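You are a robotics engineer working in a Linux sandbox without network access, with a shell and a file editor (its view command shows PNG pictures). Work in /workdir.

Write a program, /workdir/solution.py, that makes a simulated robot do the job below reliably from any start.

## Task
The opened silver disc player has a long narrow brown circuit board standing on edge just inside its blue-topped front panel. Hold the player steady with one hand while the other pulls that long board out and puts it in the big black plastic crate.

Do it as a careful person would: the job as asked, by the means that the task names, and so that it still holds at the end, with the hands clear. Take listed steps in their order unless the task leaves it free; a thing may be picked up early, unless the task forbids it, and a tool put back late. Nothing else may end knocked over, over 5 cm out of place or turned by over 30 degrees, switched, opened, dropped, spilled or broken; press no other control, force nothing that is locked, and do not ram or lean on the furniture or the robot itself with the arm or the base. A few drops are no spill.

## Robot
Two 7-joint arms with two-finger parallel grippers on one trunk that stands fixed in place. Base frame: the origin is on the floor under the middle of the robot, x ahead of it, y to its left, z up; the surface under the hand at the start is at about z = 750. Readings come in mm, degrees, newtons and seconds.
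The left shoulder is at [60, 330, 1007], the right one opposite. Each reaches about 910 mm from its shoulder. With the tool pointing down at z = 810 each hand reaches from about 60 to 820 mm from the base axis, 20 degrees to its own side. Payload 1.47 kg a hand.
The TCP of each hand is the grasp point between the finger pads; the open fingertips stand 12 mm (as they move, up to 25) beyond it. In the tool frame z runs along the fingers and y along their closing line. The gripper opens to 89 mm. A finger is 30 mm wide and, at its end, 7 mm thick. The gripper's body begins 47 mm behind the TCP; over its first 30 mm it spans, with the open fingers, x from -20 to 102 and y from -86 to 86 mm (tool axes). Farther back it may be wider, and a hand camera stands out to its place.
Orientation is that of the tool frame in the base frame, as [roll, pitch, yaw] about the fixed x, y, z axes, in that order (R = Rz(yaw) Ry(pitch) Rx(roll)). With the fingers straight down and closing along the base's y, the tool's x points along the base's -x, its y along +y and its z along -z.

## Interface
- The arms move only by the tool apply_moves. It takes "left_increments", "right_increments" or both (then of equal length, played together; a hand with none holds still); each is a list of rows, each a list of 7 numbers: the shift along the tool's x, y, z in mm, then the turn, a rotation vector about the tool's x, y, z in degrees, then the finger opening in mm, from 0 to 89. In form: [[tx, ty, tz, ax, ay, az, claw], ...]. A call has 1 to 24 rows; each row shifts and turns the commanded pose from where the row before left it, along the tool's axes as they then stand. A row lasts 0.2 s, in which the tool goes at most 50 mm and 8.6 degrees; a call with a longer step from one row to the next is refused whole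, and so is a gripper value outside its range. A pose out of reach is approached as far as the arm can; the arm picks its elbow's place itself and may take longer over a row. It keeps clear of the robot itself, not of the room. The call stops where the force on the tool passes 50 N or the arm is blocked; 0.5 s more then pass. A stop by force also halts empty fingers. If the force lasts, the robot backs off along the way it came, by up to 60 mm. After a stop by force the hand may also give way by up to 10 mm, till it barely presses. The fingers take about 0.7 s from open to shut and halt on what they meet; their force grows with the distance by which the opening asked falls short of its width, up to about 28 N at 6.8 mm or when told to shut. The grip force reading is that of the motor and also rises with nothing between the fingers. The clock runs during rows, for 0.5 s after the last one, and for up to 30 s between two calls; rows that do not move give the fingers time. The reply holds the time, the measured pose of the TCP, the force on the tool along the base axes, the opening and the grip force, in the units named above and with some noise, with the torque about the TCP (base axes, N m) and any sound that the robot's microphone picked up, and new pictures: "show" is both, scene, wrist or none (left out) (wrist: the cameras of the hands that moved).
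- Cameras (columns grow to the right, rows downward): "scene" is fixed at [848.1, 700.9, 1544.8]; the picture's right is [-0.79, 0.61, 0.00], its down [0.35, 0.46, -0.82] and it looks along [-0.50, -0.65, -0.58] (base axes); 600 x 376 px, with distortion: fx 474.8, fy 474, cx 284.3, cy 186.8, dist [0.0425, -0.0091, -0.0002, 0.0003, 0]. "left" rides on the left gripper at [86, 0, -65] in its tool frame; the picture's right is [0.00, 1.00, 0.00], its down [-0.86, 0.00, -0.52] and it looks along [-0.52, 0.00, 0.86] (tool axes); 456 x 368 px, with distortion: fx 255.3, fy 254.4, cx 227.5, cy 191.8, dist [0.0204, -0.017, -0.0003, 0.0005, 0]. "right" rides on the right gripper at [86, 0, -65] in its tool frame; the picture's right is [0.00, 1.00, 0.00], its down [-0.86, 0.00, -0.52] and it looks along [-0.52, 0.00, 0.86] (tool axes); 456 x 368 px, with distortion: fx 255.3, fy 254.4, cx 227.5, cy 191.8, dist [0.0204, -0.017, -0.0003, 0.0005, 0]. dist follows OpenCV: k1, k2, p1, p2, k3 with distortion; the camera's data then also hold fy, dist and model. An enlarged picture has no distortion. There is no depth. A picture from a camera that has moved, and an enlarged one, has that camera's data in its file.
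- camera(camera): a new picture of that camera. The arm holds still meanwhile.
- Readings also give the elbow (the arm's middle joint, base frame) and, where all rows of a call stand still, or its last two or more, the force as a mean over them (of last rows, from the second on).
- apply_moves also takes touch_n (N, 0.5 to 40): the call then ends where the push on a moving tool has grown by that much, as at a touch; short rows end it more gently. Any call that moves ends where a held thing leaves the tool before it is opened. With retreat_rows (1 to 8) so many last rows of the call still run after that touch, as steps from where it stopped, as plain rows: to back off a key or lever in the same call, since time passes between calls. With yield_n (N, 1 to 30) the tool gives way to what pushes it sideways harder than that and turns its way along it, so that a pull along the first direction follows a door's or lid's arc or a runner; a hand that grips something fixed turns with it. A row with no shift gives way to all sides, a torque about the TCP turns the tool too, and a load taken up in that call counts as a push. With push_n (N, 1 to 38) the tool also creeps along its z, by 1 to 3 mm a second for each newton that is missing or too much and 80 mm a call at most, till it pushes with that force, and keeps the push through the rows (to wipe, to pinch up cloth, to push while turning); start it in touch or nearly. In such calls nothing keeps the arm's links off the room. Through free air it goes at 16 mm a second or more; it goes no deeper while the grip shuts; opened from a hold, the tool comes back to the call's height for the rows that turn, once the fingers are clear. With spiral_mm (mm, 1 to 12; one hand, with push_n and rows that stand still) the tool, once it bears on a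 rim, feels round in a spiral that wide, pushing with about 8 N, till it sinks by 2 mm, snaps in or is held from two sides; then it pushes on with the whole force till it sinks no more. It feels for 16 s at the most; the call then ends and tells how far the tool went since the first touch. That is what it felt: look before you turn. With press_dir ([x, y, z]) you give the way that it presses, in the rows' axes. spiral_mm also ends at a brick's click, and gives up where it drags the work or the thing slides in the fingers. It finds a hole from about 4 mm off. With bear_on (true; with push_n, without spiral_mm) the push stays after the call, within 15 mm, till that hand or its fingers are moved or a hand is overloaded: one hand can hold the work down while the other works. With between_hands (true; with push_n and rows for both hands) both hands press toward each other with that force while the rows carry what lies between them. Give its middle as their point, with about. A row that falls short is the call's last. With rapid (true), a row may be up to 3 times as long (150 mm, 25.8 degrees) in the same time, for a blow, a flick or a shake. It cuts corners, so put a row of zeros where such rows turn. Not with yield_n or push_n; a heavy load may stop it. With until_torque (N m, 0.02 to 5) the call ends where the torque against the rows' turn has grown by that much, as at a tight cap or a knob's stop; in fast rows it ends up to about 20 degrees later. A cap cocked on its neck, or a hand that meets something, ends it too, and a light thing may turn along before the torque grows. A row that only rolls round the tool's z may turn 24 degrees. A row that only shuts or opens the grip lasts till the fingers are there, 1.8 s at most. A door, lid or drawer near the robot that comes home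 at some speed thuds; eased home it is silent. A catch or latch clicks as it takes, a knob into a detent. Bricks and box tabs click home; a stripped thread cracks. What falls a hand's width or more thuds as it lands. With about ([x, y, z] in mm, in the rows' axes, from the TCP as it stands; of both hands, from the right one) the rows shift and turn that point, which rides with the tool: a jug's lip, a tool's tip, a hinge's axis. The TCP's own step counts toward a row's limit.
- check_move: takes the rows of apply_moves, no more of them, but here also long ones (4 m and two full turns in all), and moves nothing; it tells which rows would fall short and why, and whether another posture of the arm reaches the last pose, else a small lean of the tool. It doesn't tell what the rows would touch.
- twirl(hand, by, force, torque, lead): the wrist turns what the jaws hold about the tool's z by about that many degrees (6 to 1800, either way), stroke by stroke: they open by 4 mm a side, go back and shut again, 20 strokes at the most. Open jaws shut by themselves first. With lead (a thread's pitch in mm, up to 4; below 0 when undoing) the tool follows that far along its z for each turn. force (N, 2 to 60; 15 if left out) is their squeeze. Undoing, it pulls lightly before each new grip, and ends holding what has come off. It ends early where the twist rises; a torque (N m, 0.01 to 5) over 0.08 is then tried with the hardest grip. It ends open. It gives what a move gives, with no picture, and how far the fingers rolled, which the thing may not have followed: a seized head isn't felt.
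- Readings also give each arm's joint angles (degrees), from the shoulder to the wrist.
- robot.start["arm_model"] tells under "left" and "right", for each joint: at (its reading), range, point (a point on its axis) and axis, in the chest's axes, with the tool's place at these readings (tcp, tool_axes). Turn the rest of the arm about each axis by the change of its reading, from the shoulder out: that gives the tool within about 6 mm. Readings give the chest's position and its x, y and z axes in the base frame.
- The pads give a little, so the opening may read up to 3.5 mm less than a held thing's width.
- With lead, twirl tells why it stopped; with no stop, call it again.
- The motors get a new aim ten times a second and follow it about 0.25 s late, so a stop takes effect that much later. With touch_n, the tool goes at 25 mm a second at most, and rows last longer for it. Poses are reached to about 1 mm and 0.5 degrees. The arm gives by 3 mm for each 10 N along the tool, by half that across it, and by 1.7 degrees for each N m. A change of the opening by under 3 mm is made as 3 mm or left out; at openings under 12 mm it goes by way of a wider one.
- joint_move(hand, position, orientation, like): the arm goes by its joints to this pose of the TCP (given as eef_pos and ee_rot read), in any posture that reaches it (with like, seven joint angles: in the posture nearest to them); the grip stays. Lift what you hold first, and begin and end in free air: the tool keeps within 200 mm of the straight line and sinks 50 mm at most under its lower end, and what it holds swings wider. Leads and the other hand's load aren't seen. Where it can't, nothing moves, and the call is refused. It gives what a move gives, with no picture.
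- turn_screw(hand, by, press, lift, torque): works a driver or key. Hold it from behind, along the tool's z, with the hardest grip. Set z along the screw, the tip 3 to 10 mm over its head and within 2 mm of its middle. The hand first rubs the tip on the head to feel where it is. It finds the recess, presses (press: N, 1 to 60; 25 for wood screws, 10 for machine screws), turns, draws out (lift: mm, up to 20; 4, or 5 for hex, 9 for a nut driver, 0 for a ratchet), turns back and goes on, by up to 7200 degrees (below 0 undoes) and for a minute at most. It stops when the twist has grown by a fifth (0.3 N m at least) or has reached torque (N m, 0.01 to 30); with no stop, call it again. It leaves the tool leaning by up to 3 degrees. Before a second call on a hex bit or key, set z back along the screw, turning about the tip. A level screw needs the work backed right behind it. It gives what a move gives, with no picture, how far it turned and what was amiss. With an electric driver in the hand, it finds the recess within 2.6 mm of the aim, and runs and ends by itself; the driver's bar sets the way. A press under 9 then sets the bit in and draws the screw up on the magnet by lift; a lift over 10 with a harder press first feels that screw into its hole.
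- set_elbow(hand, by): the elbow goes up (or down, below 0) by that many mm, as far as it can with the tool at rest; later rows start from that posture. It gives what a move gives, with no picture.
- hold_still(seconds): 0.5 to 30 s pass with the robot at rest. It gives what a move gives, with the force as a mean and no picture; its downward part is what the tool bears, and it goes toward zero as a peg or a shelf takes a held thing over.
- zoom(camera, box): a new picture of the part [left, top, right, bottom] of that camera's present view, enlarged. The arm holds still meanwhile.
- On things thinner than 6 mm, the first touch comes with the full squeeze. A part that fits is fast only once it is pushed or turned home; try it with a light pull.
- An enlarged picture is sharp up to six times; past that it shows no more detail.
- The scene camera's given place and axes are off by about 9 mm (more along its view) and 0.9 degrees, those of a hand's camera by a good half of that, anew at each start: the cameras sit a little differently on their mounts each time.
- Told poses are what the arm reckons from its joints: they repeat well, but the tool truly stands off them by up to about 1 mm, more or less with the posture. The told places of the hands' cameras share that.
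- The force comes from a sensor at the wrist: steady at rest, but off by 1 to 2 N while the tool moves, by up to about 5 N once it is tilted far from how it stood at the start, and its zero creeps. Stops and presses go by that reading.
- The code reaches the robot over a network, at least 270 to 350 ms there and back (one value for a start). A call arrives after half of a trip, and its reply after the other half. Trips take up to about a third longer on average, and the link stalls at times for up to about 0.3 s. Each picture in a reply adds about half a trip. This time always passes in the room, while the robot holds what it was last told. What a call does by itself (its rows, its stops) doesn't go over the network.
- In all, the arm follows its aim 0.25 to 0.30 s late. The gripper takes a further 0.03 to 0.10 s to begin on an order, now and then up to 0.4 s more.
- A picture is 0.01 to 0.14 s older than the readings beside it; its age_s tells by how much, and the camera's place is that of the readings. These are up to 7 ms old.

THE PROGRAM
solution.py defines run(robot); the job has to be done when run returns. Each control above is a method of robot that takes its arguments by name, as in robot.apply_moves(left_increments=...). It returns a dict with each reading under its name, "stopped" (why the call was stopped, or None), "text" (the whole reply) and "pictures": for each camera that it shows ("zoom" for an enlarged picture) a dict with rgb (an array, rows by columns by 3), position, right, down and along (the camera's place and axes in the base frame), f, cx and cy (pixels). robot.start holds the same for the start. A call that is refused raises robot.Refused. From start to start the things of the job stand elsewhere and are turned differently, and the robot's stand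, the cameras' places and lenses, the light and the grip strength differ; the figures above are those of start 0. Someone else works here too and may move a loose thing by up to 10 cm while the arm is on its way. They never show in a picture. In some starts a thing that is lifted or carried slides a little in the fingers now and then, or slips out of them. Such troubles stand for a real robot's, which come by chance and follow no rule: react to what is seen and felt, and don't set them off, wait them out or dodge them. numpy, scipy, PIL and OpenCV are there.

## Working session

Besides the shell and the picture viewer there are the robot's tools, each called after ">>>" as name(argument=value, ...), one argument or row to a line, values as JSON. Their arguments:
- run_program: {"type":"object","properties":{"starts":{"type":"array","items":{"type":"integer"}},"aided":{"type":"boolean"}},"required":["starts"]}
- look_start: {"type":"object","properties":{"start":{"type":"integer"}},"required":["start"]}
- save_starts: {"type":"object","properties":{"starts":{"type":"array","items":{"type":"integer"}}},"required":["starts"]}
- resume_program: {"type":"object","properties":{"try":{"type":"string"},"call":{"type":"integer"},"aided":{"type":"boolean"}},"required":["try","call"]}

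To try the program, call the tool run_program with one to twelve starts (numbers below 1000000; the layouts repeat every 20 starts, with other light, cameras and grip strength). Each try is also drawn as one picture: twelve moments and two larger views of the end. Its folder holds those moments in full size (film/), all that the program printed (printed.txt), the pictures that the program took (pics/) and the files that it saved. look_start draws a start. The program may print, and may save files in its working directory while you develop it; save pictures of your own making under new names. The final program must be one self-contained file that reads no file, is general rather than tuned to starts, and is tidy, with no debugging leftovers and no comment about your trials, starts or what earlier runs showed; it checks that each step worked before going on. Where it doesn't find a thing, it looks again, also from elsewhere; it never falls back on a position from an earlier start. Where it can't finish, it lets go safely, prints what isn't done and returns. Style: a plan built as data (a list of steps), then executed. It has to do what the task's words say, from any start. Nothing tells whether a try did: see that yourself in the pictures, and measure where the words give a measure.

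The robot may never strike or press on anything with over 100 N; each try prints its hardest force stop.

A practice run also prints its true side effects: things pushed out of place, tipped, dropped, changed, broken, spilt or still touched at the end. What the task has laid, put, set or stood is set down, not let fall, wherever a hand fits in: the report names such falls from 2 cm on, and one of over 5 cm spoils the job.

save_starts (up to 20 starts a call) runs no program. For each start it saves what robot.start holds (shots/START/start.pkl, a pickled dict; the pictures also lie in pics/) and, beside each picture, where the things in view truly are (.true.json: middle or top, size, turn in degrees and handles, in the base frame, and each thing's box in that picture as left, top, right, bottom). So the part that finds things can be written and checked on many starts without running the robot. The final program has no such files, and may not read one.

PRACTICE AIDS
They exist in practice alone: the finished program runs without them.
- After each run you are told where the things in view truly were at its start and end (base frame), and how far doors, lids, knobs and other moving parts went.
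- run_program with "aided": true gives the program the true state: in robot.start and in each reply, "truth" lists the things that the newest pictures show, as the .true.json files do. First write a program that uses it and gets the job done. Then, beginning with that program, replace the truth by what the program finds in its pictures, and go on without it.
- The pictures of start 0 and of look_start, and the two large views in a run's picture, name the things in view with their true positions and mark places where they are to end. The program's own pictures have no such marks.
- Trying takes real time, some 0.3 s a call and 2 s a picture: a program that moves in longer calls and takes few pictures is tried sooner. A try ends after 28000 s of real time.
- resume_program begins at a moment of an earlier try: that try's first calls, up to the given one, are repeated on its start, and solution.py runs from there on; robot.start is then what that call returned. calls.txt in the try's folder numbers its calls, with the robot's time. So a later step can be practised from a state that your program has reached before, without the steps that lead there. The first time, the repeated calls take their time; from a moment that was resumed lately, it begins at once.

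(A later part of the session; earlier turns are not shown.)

View /workdir/runs/067_start49/film.png

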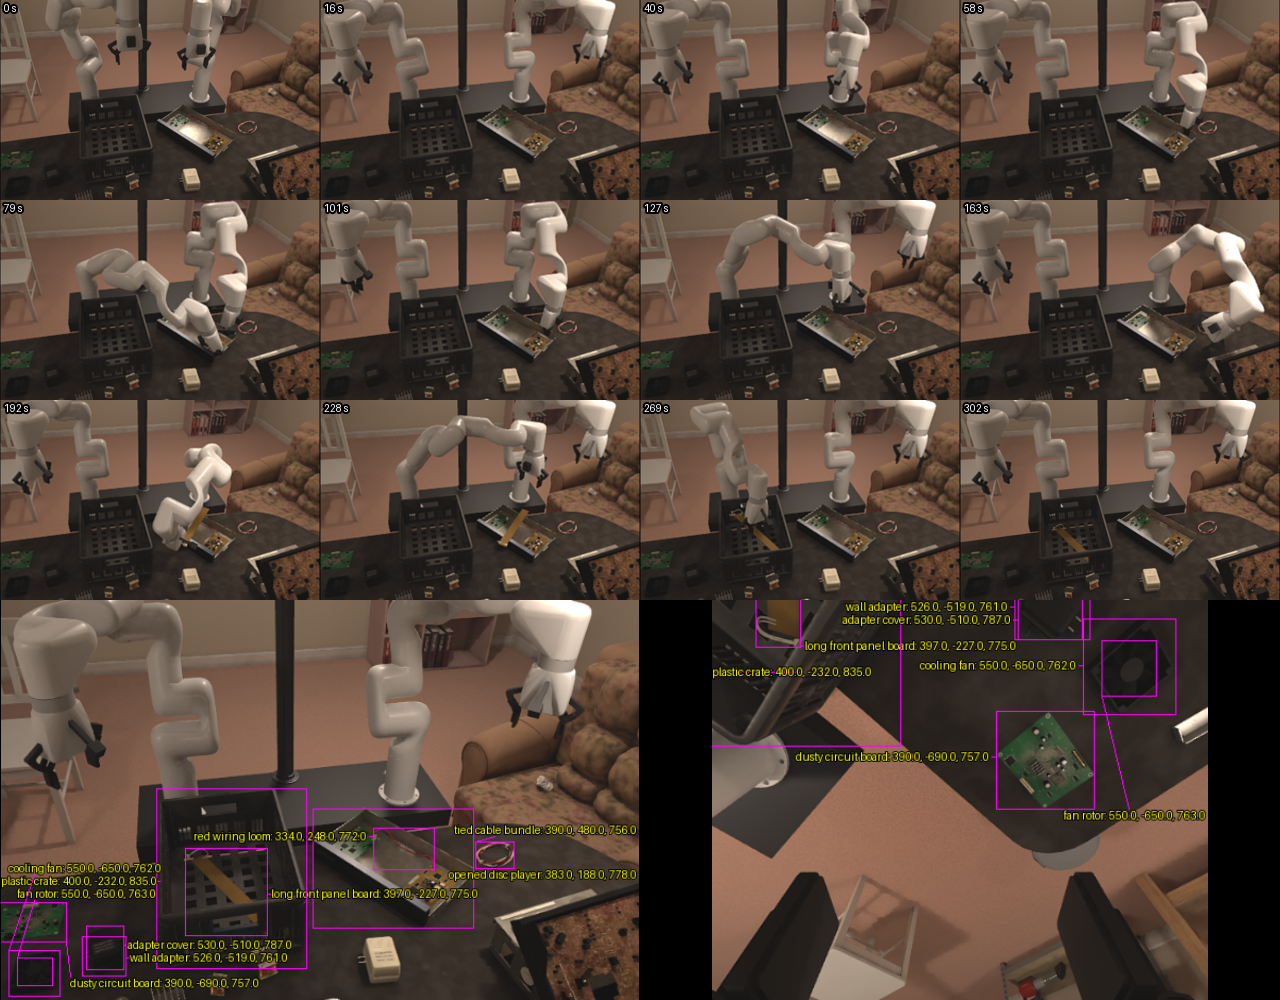

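View /workdir/runs/067_start240/film.png

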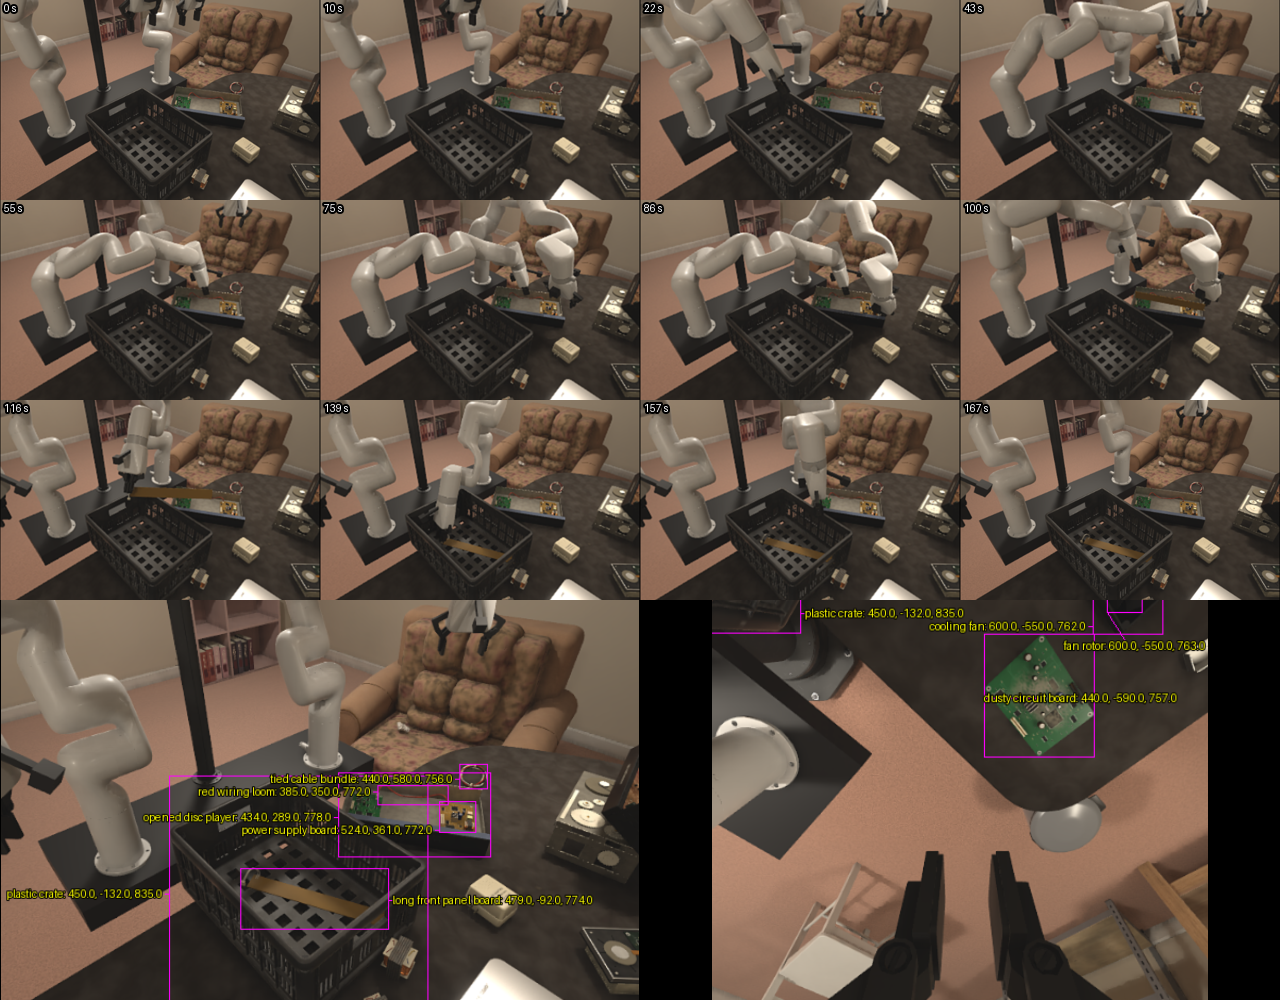

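>>> run_program(
  starts=[280,50,61,52,63,54,65,55,300,67,56,69],
)

```text
start 280: the program ran to its end; ended at 162 s after 61 calls; force stops 0; side effects: none; picture: runs/068_start280/film.png
truly, at the start (base frame, mm): opened disc player middle [434.0, 288.0, 778.0], turned 124.0 degrees; long front panel board middle [483.0, 230.0, 781.0], turned 124.0 degrees; plastic crate middle [450.0, -132.0, 835.0], turned -180.0 degrees; white loom plug middle [327.0, 277.0, 770.0], turned 124.0 degrees; green logic board middle [330.0, 226.0, 766.0], turned 124.0 degrees; red wiring loom middle [384.0, 349.0, 772.0]
truly, at the end (base frame, mm): opened disc player middle [434.0, 289.0, 778.0], turned 124.0 degrees; long front panel board middle [436.0, -190.0, 775.0], turned 127.0 degrees; plastic crate middle [450.0, -132.0, 835.0], turned -180.0 degrees; tied cable bundle middle [440.0, 580.0, 756.0], turned 115.0 degrees; dusty circuit board middle [440.0, -590.0, 757.0], turned 87.0 degrees; red wiring loom middle [385.0, 350.0, 772.0]; adapter cover middle [580.0, -410.0, 787.0], turned 102.0 degrees; white loom plug middle [328.0, 278.0, 770.0], turned 124.0 degrees; power supply board middle [524.0, 362.0, 772.0], turned 124.0 degrees; fan rotor middle [600.0, -550.0, 763.0], turned to 0.0 degrees (shut 0.0, open 360.0); cooling fan middle [600.0, -550.0, 762.0], turned 90.0 degrees; wall adapter middle [575.0, -419.0, 761.0], turned 102.0 degrees
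truly, parts that move: fan rotor turns from 0 (shut) to 360 (open) degrees: 0 at the start, 0 to 0 on the way, 0 at the end
Done: the board lies in the crate.

start 50: the program ran to its end; ended at 159 s after 62 calls; force stops 0; side effects: long front panel board was let fall 2 cm into its place; picture: runs/068_start50/film.png
truly, at the start (base frame, mm): opened disc player middle [384.0, 238.0, 778.0], turned 124.0 degrees; long front panel board middle [433.0, 180.0, 781.0], turned 124.0 degrees; plastic crate middle [400.0, -183.0, 835.0], turned 180.0 degrees
truly, at the end (base frame, mm): opened disc player middle [383.0, 238.0, 778.0], turned 124.0 degrees; long front panel board middle [376.0, -209.0, 774.0], turned 98.0 degrees; plastic crate middle [400.0, -182.0, 835.0], turned 180.0 degrees; tied cable bundle middle [390.0, 530.0, 756.0], turned 115.0 degrees; adapter cover middle [530.0, -460.0, 787.0], turned 102.0 degrees; dusty circuit board middle [390.0, -640.0, 757.0], turned 87.0 degrees; wall adapter middle [525.0, -469.0, 761.0], turned 102.0 degrees; red wiring loom middle [334.0, 299.0, 772.0]; fan rotor middle [550.0, -600.0, 763.0], turned to 0.0 degrees (shut 0.0, open 360.0); cooling fan middle [550.0, -600.0, 762.0], turned 90.0 degrees; power supply board middle [474.0, 310.0, 772.0], turned 124.0 degrees
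truly, parts that move: fan rotor turns from 0 (shut) to 360 (open) degrees: 0 at the start, 0 to 0 on the way, 0 at the end
Done: the board lies in the crate.

start 61: the program ran to its end; ended at 157 s after 62 calls; force stops 0; side effects: none; picture: runs/068_start61/film.png
truly, at the start (base frame, mm): opened disc player middle [384.0, 188.0, 778.0], turned 124.0 degrees; long front panel board middle [433.0, 130.0, 781.0], turned 124.0 degrees; plastic crate middle [400.0, -233.0, 835.0], turned 180.0 degrees; red wiring loom middle [334.0, 249.0, 772.0]; white loom plug middle [278.0, 177.0, 770.0], turned 124.0 degrees; green logic board middle [281.0, 126.0, 766.0], turned 124.0 degrees; power supply board middle [474.0, 260.0, 772.0], turned 124.0 degrees
truly, at the end (base frame, mm): opened disc player middle [384.0, 188.0, 778.0], turned 124.0 degrees; long front panel board middle [375.0, -261.0, 775.0], turned 134.0 degrees; plastic crate middle [400.0, -232.0, 835.0], turned 180.0 degrees; tied cable bundle middle [390.0, 480.0, 756.0], turned 115.0 degrees; adapter cover middle [530.0, -510.0, 787.0], turned 102.0 degrees; wall adapter middle [525.0, -519.0, 761.0], turned 102.0 degrees; dusty circuit board middle [390.0, -690.0, 757.0], turned 87.0 degrees; fan rotor middle [550.0, -650.0, 763.0], turned to 0.0 degrees (shut 0.0, open 360.0); cooling fan middle [550.0, -650.0, 762.0], turned 90.0 degrees; red wiring loom middle [334.0, 248.0, 772.0]
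truly, parts that move: fan rotor turns from 0 (shut) to 360 (open) degrees: 0 at the start, 0 to 0 on the way, 0 at the end
Done: the board lies in the crate.

start 52: the program ran to its end; ended at 143 s after 59 calls; force stops 0; side effects: none; picture: runs/068_start52/film.png
truly, at the start (base frame, mm): opened disc player middle [384.0, 238.0, 778.0], turned 124.0 degrees; long front panel board middle [433.0, 180.0, 781.0], turned 124.0 degrees; plastic crate middle [400.0, -183.0, 835.0], turned 180.0 degrees; white loom plug middle [278.0, 227.0, 770.0], turned 124.0 degrees; red wiring loom middle [334.0, 299.0, 772.0]; green logic board middle [281.0, 176.0, 766.0], turned 124.0 degrees; medium transformer middle [630.0, -130.0, 774.0], turned 105.0 degrees
truly, at the end (base frame, mm): opened disc player middle [383.0, 238.0, 778.0], turned 124.0 degrees; long front panel board middle [404.0, -195.0, 775.0], turned 125.0 degrees; plastic crate middle [400.0, -183.0, 835.0], turned 180.0 degrees; tied cable bundle middle [390.0, 530.0, 756.0], turned 115.0 degrees; adapter cover middle [530.0, -460.0, 787.0], turned 102.0 degrees; dusty circuit board middle [390.0, -640.0, 757.0], turned 87.0 degrees; wall adapter middle [525.0, -469.0, 761.0], turned 102.0 degrees; red wiring loom middle [334.0, 299.0, 772.0]; fan rotor middle [550.0, -600.0, 763.0], turned to 0.0 degrees (shut 0.0, open 360.0); cooling fan middle [550.0, -600.0, 762.0], turned 90.0 degrees; power supply board middle [473.0, 311.0, 772.0], turned 124.0 degrees
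truly, parts that move: fan rotor turns from 0 (shut) to 360 (open) degrees: 0 at the start, 0 to 0 on the way, 0 at the end
Could not set the board down: the board has slipped out of the fingers.
Done: the board lies in the crate.

start 63: the program ran to its end; ended at 154 s after 62 calls; force stops 0; side effects: none; picture: runs/068_start63/film.png
truly, at the start (base frame, mm): opened disc player middle [384.0, 188.0, 778.0], turned 124.0 degrees; long front panel board middle [433.0, 130.0, 781.0], turned 124.0 degrees; plastic crate middle [400.0, -232.0, 835.0], turned -180.0 degrees; white loom plug middle [277.0, 177.0, 770.0], turned 124.0 degrees; red wiring loom middle [334.0, 249.0, 772.0]; green logic board middle [281.0, 126.0, 766.0], turned 124.0 degrees
truly, at the end (base frame, mm): opened disc player middle [384.0, 188.0, 778.0], turned 124.0 degrees; long front panel board middle [371.0, -256.0, 775.0], turned 134.0 degrees; plastic crate middle [400.0, -232.0, 835.0], turned -180.0 degrees; tied cable bundle middle [390.0, 480.0, 756.0], turned 115.0 degrees; adapter cover middle [530.0, -510.0, 787.0], turned 102.0 degrees; wall adapter middle [526.0, -519.0, 761.0], turned 102.0 degrees; dusty circuit board middle [390.0, -690.0, 757.0], turned 87.0 degrees; fan rotor middle [550.0, -650.0, 763.0], turned to 0.0 degrees (shut 0.0, open 360.0); cooling fan middle [550.0, -650.0, 762.0], turned 90.0 degrees; red wiring loom middle [335.0, 249.0, 772.0]
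truly, parts that move: fan rotor turns from 0 (shut) to 360 (open) degrees: 0 at the start, 0 to 0 on the way, 0 at the end
Done: the board lies in the crate.

start 54: the program ran to its end; ended at 157 s after 62 calls; force stops 0; side effects: none; picture: runs/068_start54/film.png
truly, at the start (base frame, mm): opened disc player middle [384.0, 238.0, 778.0], turned 124.0 degrees; long front panel board middle [433.0, 180.0, 781.0], turned 124.0 degrees; plastic crate middle [400.0, -183.0, 835.0], turned 180.0 degrees; white loom plug middle [278.0, 227.0, 770.0], turned 124.0 degrees; red wiring loom middle [334.0, 299.0, 772.0]; green logic board middle [281.0, 176.0, 766.0], turned 124.0 degrees; power supply board middle [474.0, 310.0, 772.0], turned 124.0 degrees; medium transformer middle [630.0, -130.0, 774.0], turned 105.0 degrees
truly, at the end (base frame, mm): opened disc player middle [384.0, 239.0, 778.0], turned 124.0 degrees; long front panel board middle [375.0, -207.0, 774.0], turned 97.0 degrees; plastic crate middle [400.0, -182.0, 835.0], turned 180.0 degrees; tied cable bundle middle [390.0, 530.0, 756.0], turned 115.0 degrees; adapter cover middle [530.0, -460.0, 787.0], turned 102.0 degrees; dusty circuit board middle [390.0, -640.0, 757.0], turned 87.0 degrees; wall adapter middle [525.0, -469.0, 761.0], turned 102.0 degrees; red wiring loom middle [334.0, 299.0, 772.0]; fan rotor middle [550.0, -600.0, 763.0], turned to 0.0 degrees (shut 0.0, open 360.0); cooling fan middle [550.0, -600.0, 762.0], turned 90.0 degrees; power supply board middle [474.0, 311.0, 772.0], turned 124.0 degrees
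truly, parts that move: fan rotor turns from 0 (shut) to 360 (open) degrees: 0 at the start, 0 to 0 on the way, 0 at the end
Done: the board lies in the crate.

start 65: the program ran to its end; ended at 158 s after 62 calls; force stops 0; side effects: none; picture: runs/068_start65/film.png
truly, at the start (base frame, mm): opened disc player middle [384.0, 188.0, 778.0], turned 124.0 degrees; long front panel board middle [433.0, 130.0, 781.0], turned 124.0 degrees; plastic crate middle [400.0, -233.0, 835.0], turned 180.0 degrees
truly, at the end (base frame, mm): opened disc player middle [383.0, 189.0, 778.0], turned 124.0 degrees; long front panel board middle [375.0, -256.0, 774.0], turned 99.0 degrees; plastic crate middle [400.0, -232.0, 835.0], turned -180.0 degrees; tied cable bundle middle [390.0, 480.0, 756.0], turned 115.0 degrees; adapter cover middle [530.0, -510.0, 787.0], turned 102.0 degrees; wall adapter middle [525.0, -519.0, 761.0], turned 102.0 degrees; dusty circuit board middle [390.0, -690.0, 757.0], turned 87.0 degrees; fan rotor middle [550.0, -650.0, 763.0], turned to 0.0 degrees (shut 0.0, open 360.0); cooling fan middle [550.0, -650.0, 762.0], turned 90.0 degrees; red wiring loom middle [334.0, 249.0, 772.0]
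truly, parts that move: fan rotor turns from 0 (shut) to 360 (open) degrees: 0 at the start, 0 to 0 on the way, 0 at the end
Done: the board lies in the crate.

start 55: the program ran to its end; ended at 152 s after 62 calls; force stops 0; side effects: none; picture: runs/068_start55/film.png
truly, at the start (base frame, mm): opened disc player middle [384.0, 238.0, 778.0], turned 124.0 degrees; long front panel board middle [433.0, 180.0, 781.0], turned 124.0 degrees; plastic crate middle [400.0, -182.0, 835.0], turned -180.0 degrees; white loom plug middle [277.0, 227.0, 770.0], turned 124.0 degrees; red wiring loom middle [334.0, 299.0, 772.0]; green logic board middle [281.0, 176.0, 766.0], turned 124.0 degrees; power supply board middle [474.0, 310.0, 772.0], turned 124.0 degrees
truly, at the end (base frame, mm): opened disc player middle [383.0, 238.0, 778.0], turned 124.0 degrees; long front panel board middle [379.0, -211.0, 774.0], turned 99.0 degrees; plastic crate middle [400.0, -182.0, 835.0], turned -180.0 degrees; tied cable bundle middle [390.0, 530.0, 756.0], turned 115.0 degrees; adapter cover middle [530.0, -460.0, 787.0], turned 102.0 degrees; dusty circuit board middle [390.0, -640.0, 757.0], turned 87.0 degrees; wall adapter middle [525.0, -469.0, 761.0], turned 102.0 degrees; red wiring loom middle [334.0, 299.0, 772.0]; fan rotor middle [550.0, -600.0, 763.0], turned to 0.0 degrees (shut 0.0, open 360.0); cooling fan middle [550.0, -600.0, 762.0], turned 90.0 degrees; power supply board middle [473.0, 310.0, 772.0], turned 124.0 degrees
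truly, parts that move: fan rotor turns from 0 (shut) to 360 (open) degrees: 0 at the start, 0 to 0 on the way, 0 at the end
Done: the board lies in the crate.

start 300: the program ran to its end; ended at 148 s after 61 calls; force stops 0; side effects: none; picture: runs/068_start300/film.png
truly, at the start (base frame, mm): opened disc player middle [434.0, 288.0, 778.0], turned 124.0 degrees; long front panel board middle [483.0, 230.0, 781.0], turned 124.0 degrees; plastic crate middle [450.0, -132.0, 835.0], turned -180.0 degrees; white loom plug middle [327.0, 277.0, 770.0], turned 124.0 degrees; red wiring loom middle [384.0, 349.0, 772.0]; green logic board middle [330.0, 226.0, 766.0], turned 124.0 degrees; power supply board middle [524.0, 360.0, 772.0], turned 124.0 degrees
truly, at the end (base frame, mm): opened disc player middle [434.0, 289.0, 778.0], turned 124.0 degrees; long front panel board middle [435.0, -188.0, 774.0], turned 87.0 degrees; plastic crate middle [450.0, -132.0, 835.0], turned -180.0 degrees; tied cable bundle middle [440.0, 580.0, 756.0], turned 115.0 degrees; dusty circuit board middle [440.0, -590.0, 757.0], turned 87.0 degrees; red wiring loom middle [385.0, 349.0, 772.0]; adapter cover middle [580.0, -410.0, 787.0], turned 102.0 degrees; white loom plug middle [328.0, 278.0, 770.0], turned 124.0 degrees; power supply board middle [524.0, 361.0, 772.0], turned 124.0 degrees; fan rotor middle [600.0, -550.0, 763.0], turned to 0.0 degrees (shut 0.0, open 360.0); cooling fan middle [600.0, -550.0, 762.0], turned 90.0 degrees; wall adapter middle [575.0, -419.0, 761.0], turned 102.0 degrees
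truly, parts that move: fan rotor turns from 0 (shut) to 360 (open) degrees: 0 at the start, 0 to 0 on the way, 0 at the end
Done: the board lies in the crate.

start 67: the program ran to its end; ended at 154 s after 62 calls; force stops 0; side effects: none; picture: runs/068_start67/film.png
truly, at the start (base frame, mm): opened disc player middle [384.0, 188.0, 778.0], turned 124.0 degrees; long front panel board middle [433.0, 130.0, 781.0], turned 124.0 degrees; plastic crate middle [400.0, -232.0, 835.0], turned -180.0 degrees; white loom plug middle [277.0, 177.0, 770.0], turned 124.0 degrees; red wiring loom middle [334.0, 249.0, 772.0]; green logic board middle [281.0, 126.0, 766.0], turned 124.0 degrees; power supply board middle [474.0, 260.0, 772.0], turned 124.0 degrees
truly, at the end (base frame, mm): opened disc player middle [383.0, 188.0, 778.0], turned 124.0 degrees; long front panel board middle [378.0, -266.0, 775.0], turned 133.0 degrees; plastic crate middle [400.0, -232.0, 835.0], turned -180.0 degrees; tied cable bundle middle [390.0, 480.0, 756.0], turned 115.0 degrees; adapter cover middle [530.0, -510.0, 787.0], turned 102.0 degrees; wall adapter middle [526.0, -519.0, 761.0], turned 102.0 degrees; dusty circuit board middle [390.0, -690.0, 757.0], turned 87.0 degrees; fan rotor middle [550.0, -650.0, 763.0], turned to 0.0 degrees (shut 0.0, open 360.0); cooling fan middle [550.0, -650.0, 762.0], turned 90.0 degrees; red wiring loom middle [334.0, 249.0, 772.0]
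truly, parts that move: fan rotor turns from 0 (shut) to 360 (open) degrees: 0 at the start, 0 to 0 on the way, 0 at the end
Done: the board lies in the crate.

start 56: the program ran to its end; ended at 156 s after 62 calls; force stops 0; side effects: none; picture: runs/068_start56/film.png
truly, at the start (base frame, mm): opened disc player middle [384.0, 238.0, 778.0], turned 124.0 degrees; long front panel board middle [433.0, 180.0, 781.0], turned 124.0 degrees; plastic crate middle [400.0, -183.0, 835.0], turned 180.0 degrees; white loom plug middle [278.0, 227.0, 770.0], turned 124.0 degrees; red wiring loom middle [334.0, 299.0, 772.0]; green logic board middle [281.0, 176.0, 766.0], turned 124.0 degrees; medium transformer middle [630.0, -130.0, 774.0], turned 105.0 degrees
truly, at the end (base frame, mm): opened disc player middle [384.0, 238.0, 778.0], turned 124.0 degrees; long front panel board middle [372.0, -202.0, 775.0], turned 132.0 degrees; plastic crate middle [400.0, -182.0, 835.0], turned 180.0 degrees; tied cable bundle middle [390.0, 530.0, 756.0], turned 115.0 degrees; adapter cover middle [530.0, -460.0, 787.0], turned 102.0 degrees; dusty circuit board middle [390.0, -640.0, 757.0], turned 87.0 degrees; wall adapter middle [525.0, -469.0, 761.0], turned 102.0 degrees; red wiring loom middle [335.0, 298.0, 772.0]; fan rotor middle [550.0, -600.0, 763.0], turned to 0.0 degrees (shut 0.0, open 360.0); cooling fan middle [550.0, -600.0, 762.0], turned 90.0 degrees; power supply board middle [474.0, 310.0, 772.0], turned 124.0 degrees
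truly, parts that move: fan rotor turns from 0 (shut) to 360 (open) degrees: 0 at the start, 0 to 0 on the way, 0 at the end
Done: the board lies in the crate.

start 69: the program ran to its end; ended at 157 s after 62 calls; force stops 0; side effects: none; picture: runs/068_start69/film.png
truly, at the start (base frame, mm): opened disc player middle [384.0, 188.0, 778.0], turned 124.0 degrees; long front panel board middle [433.0, 130.0, 781.0], turned 124.0 degrees; plastic crate middle [400.0, -232.0, 835.0], turned -180.0 degrees; white loom plug middle [277.0, 177.0, 770.0], turned 124.0 degrees; red wiring loom middle [334.0, 249.0, 772.0]; green logic board middle [281.0, 126.0, 766.0], turned 124.0 degrees; power supply board middle [474.0, 260.0, 772.0], turned 124.0 degrees
truly, at the end (base frame, mm): opened disc player middle [383.0, 189.0, 778.0], turned 124.0 degrees; long front panel board middle [371.0, -247.0, 774.0], turned 96.0 degrees; plastic crate middle [400.0, -232.0, 835.0], turned -180.0 degrees; tied cable bundle middle [390.0, 480.0, 756.0], turned 115.0 degrees; adapter cover middle [530.0, -510.0, 787.0], turned 102.0 degrees; wall adapter middle [526.0, -519.0, 761.0], turned 102.0 degrees; dusty circuit board middle [390.0, -690.0, 757.0], turned 87.0 degrees; fan rotor middle [550.0, -650.0, 763.0], turned to 0.0 degrees (shut 0.0, open 360.0); cooling fan middle [550.0, -650.0, 762.0], turned 90.0 degrees; red wiring loom middle [334.0, 249.0, 772.0]
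truly, parts that move: fan rotor turns from 0 (shut) to 360 (open) degrees: 0 at the start, 0 to 0 on the way, 0 at the end
Done: the board lies in the crate.
```

View /workdir/runs/068_start300/film.png

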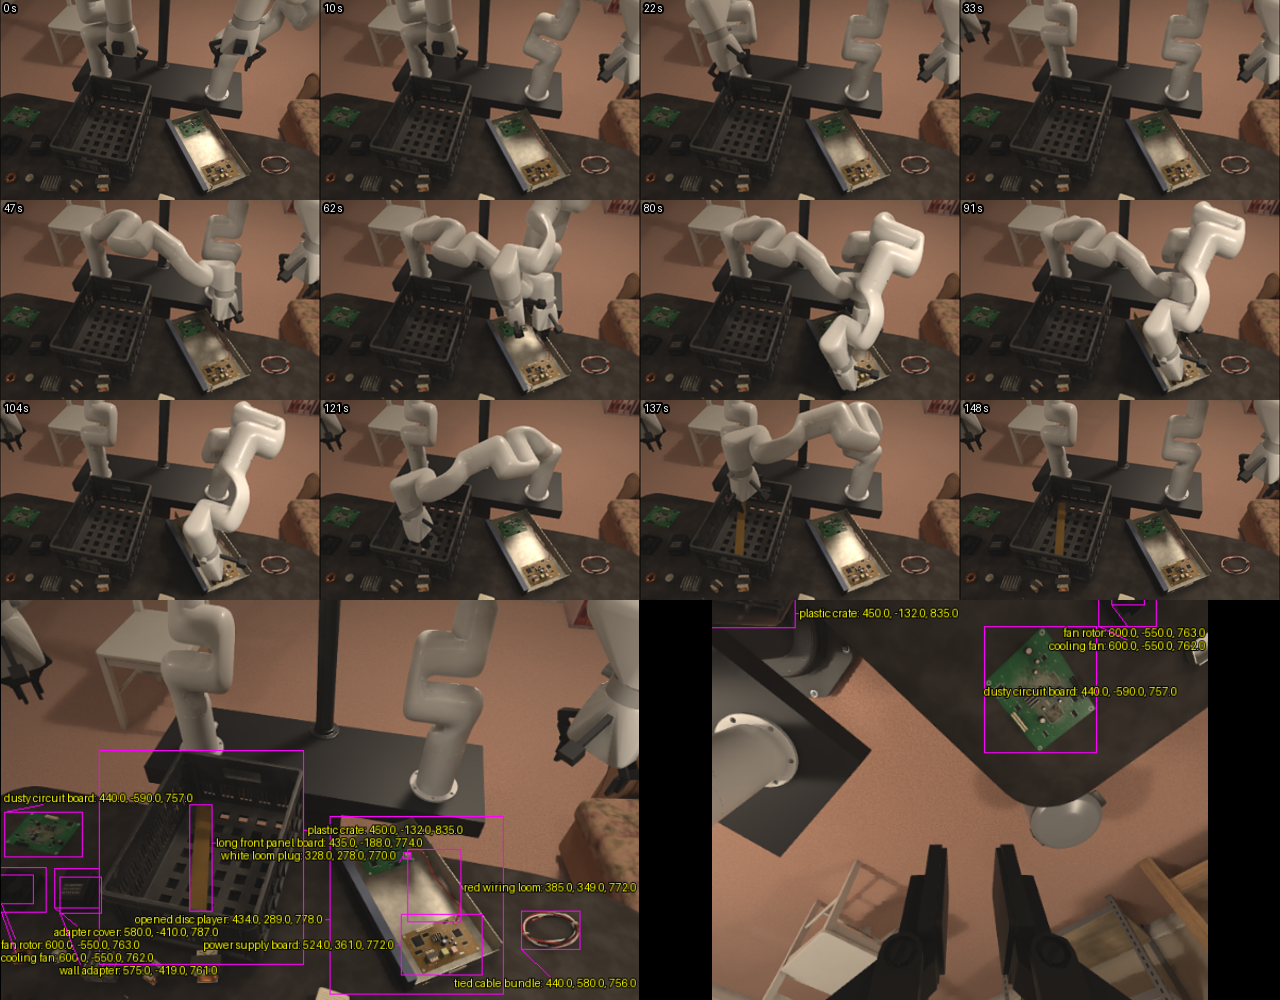

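```bash
cd /workdir && sed -n 34,48p runs/068_start52/calls.txt | tr '\n' ';'; echo; sed -n 34,48p runs/068_start54/calls.txt | tr '\n' ';'; echo; sed -n 92,112p runs/065_start200/calls.txt | tr '\n' ';'; md5sum solution.py
```

```text
34 86.3 s apply_moves;35 88.8 s apply_moves;36 91.5 s apply_moves;37 94.2 s apply_moves;38 94.6 s camera;39 98.7 s apply_moves;40 99.0 s camera;41 101.4 s apply_moves;42 102.8 s apply_moves;43 104.2 s apply_moves;44 108.3 s apply_moves;45 109.8 s joint_move;46 112.3 s apply_moves;47 113.8 s apply_moves;48 115.5 s apply_moves;
34 89.4 s apply_moves;35 92.2 s apply_moves;36 94.9 s apply_moves;37 95.4 s camera;38 99.5 s apply_moves;39 99.8 s camera;40 101.9 s apply_moves;41 108.6 s apply_moves;42 113.1 s apply_moves;43 114.3 s apply_moves;44 115.8 s apply_moves;45 117.6 s apply_moves;46 120.3 s apply_moves;47 123.7 s apply_moves;48 125.4 s joint_move;
92 235.3 s apply_moves;93 235.7 s camera;94 237.6 s apply_moves;95 237.9 s camera;96 241.3 s apply_moves;97 241.6 s camera;98 250.9 s apply_moves;99 251.3 s camera;100 253.6 s apply_moves;101 256.4 s apply_moves;102 258.2 s apply_moves;103 259.9 s apply_moves;104 261.6 s apply_moves;105 264.5 s apply_moves;106 266.6 s apply_moves;107 267.0 s camera;108 271.5 s apply_moves;109 271.8 s camera;110 273.8 s apply_moves;111 278.6 s apply_moves;112 280.2 s apply_moves;2bd38d5f0dbb2401f56bb6c3f3c87e7c  solution.py
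```

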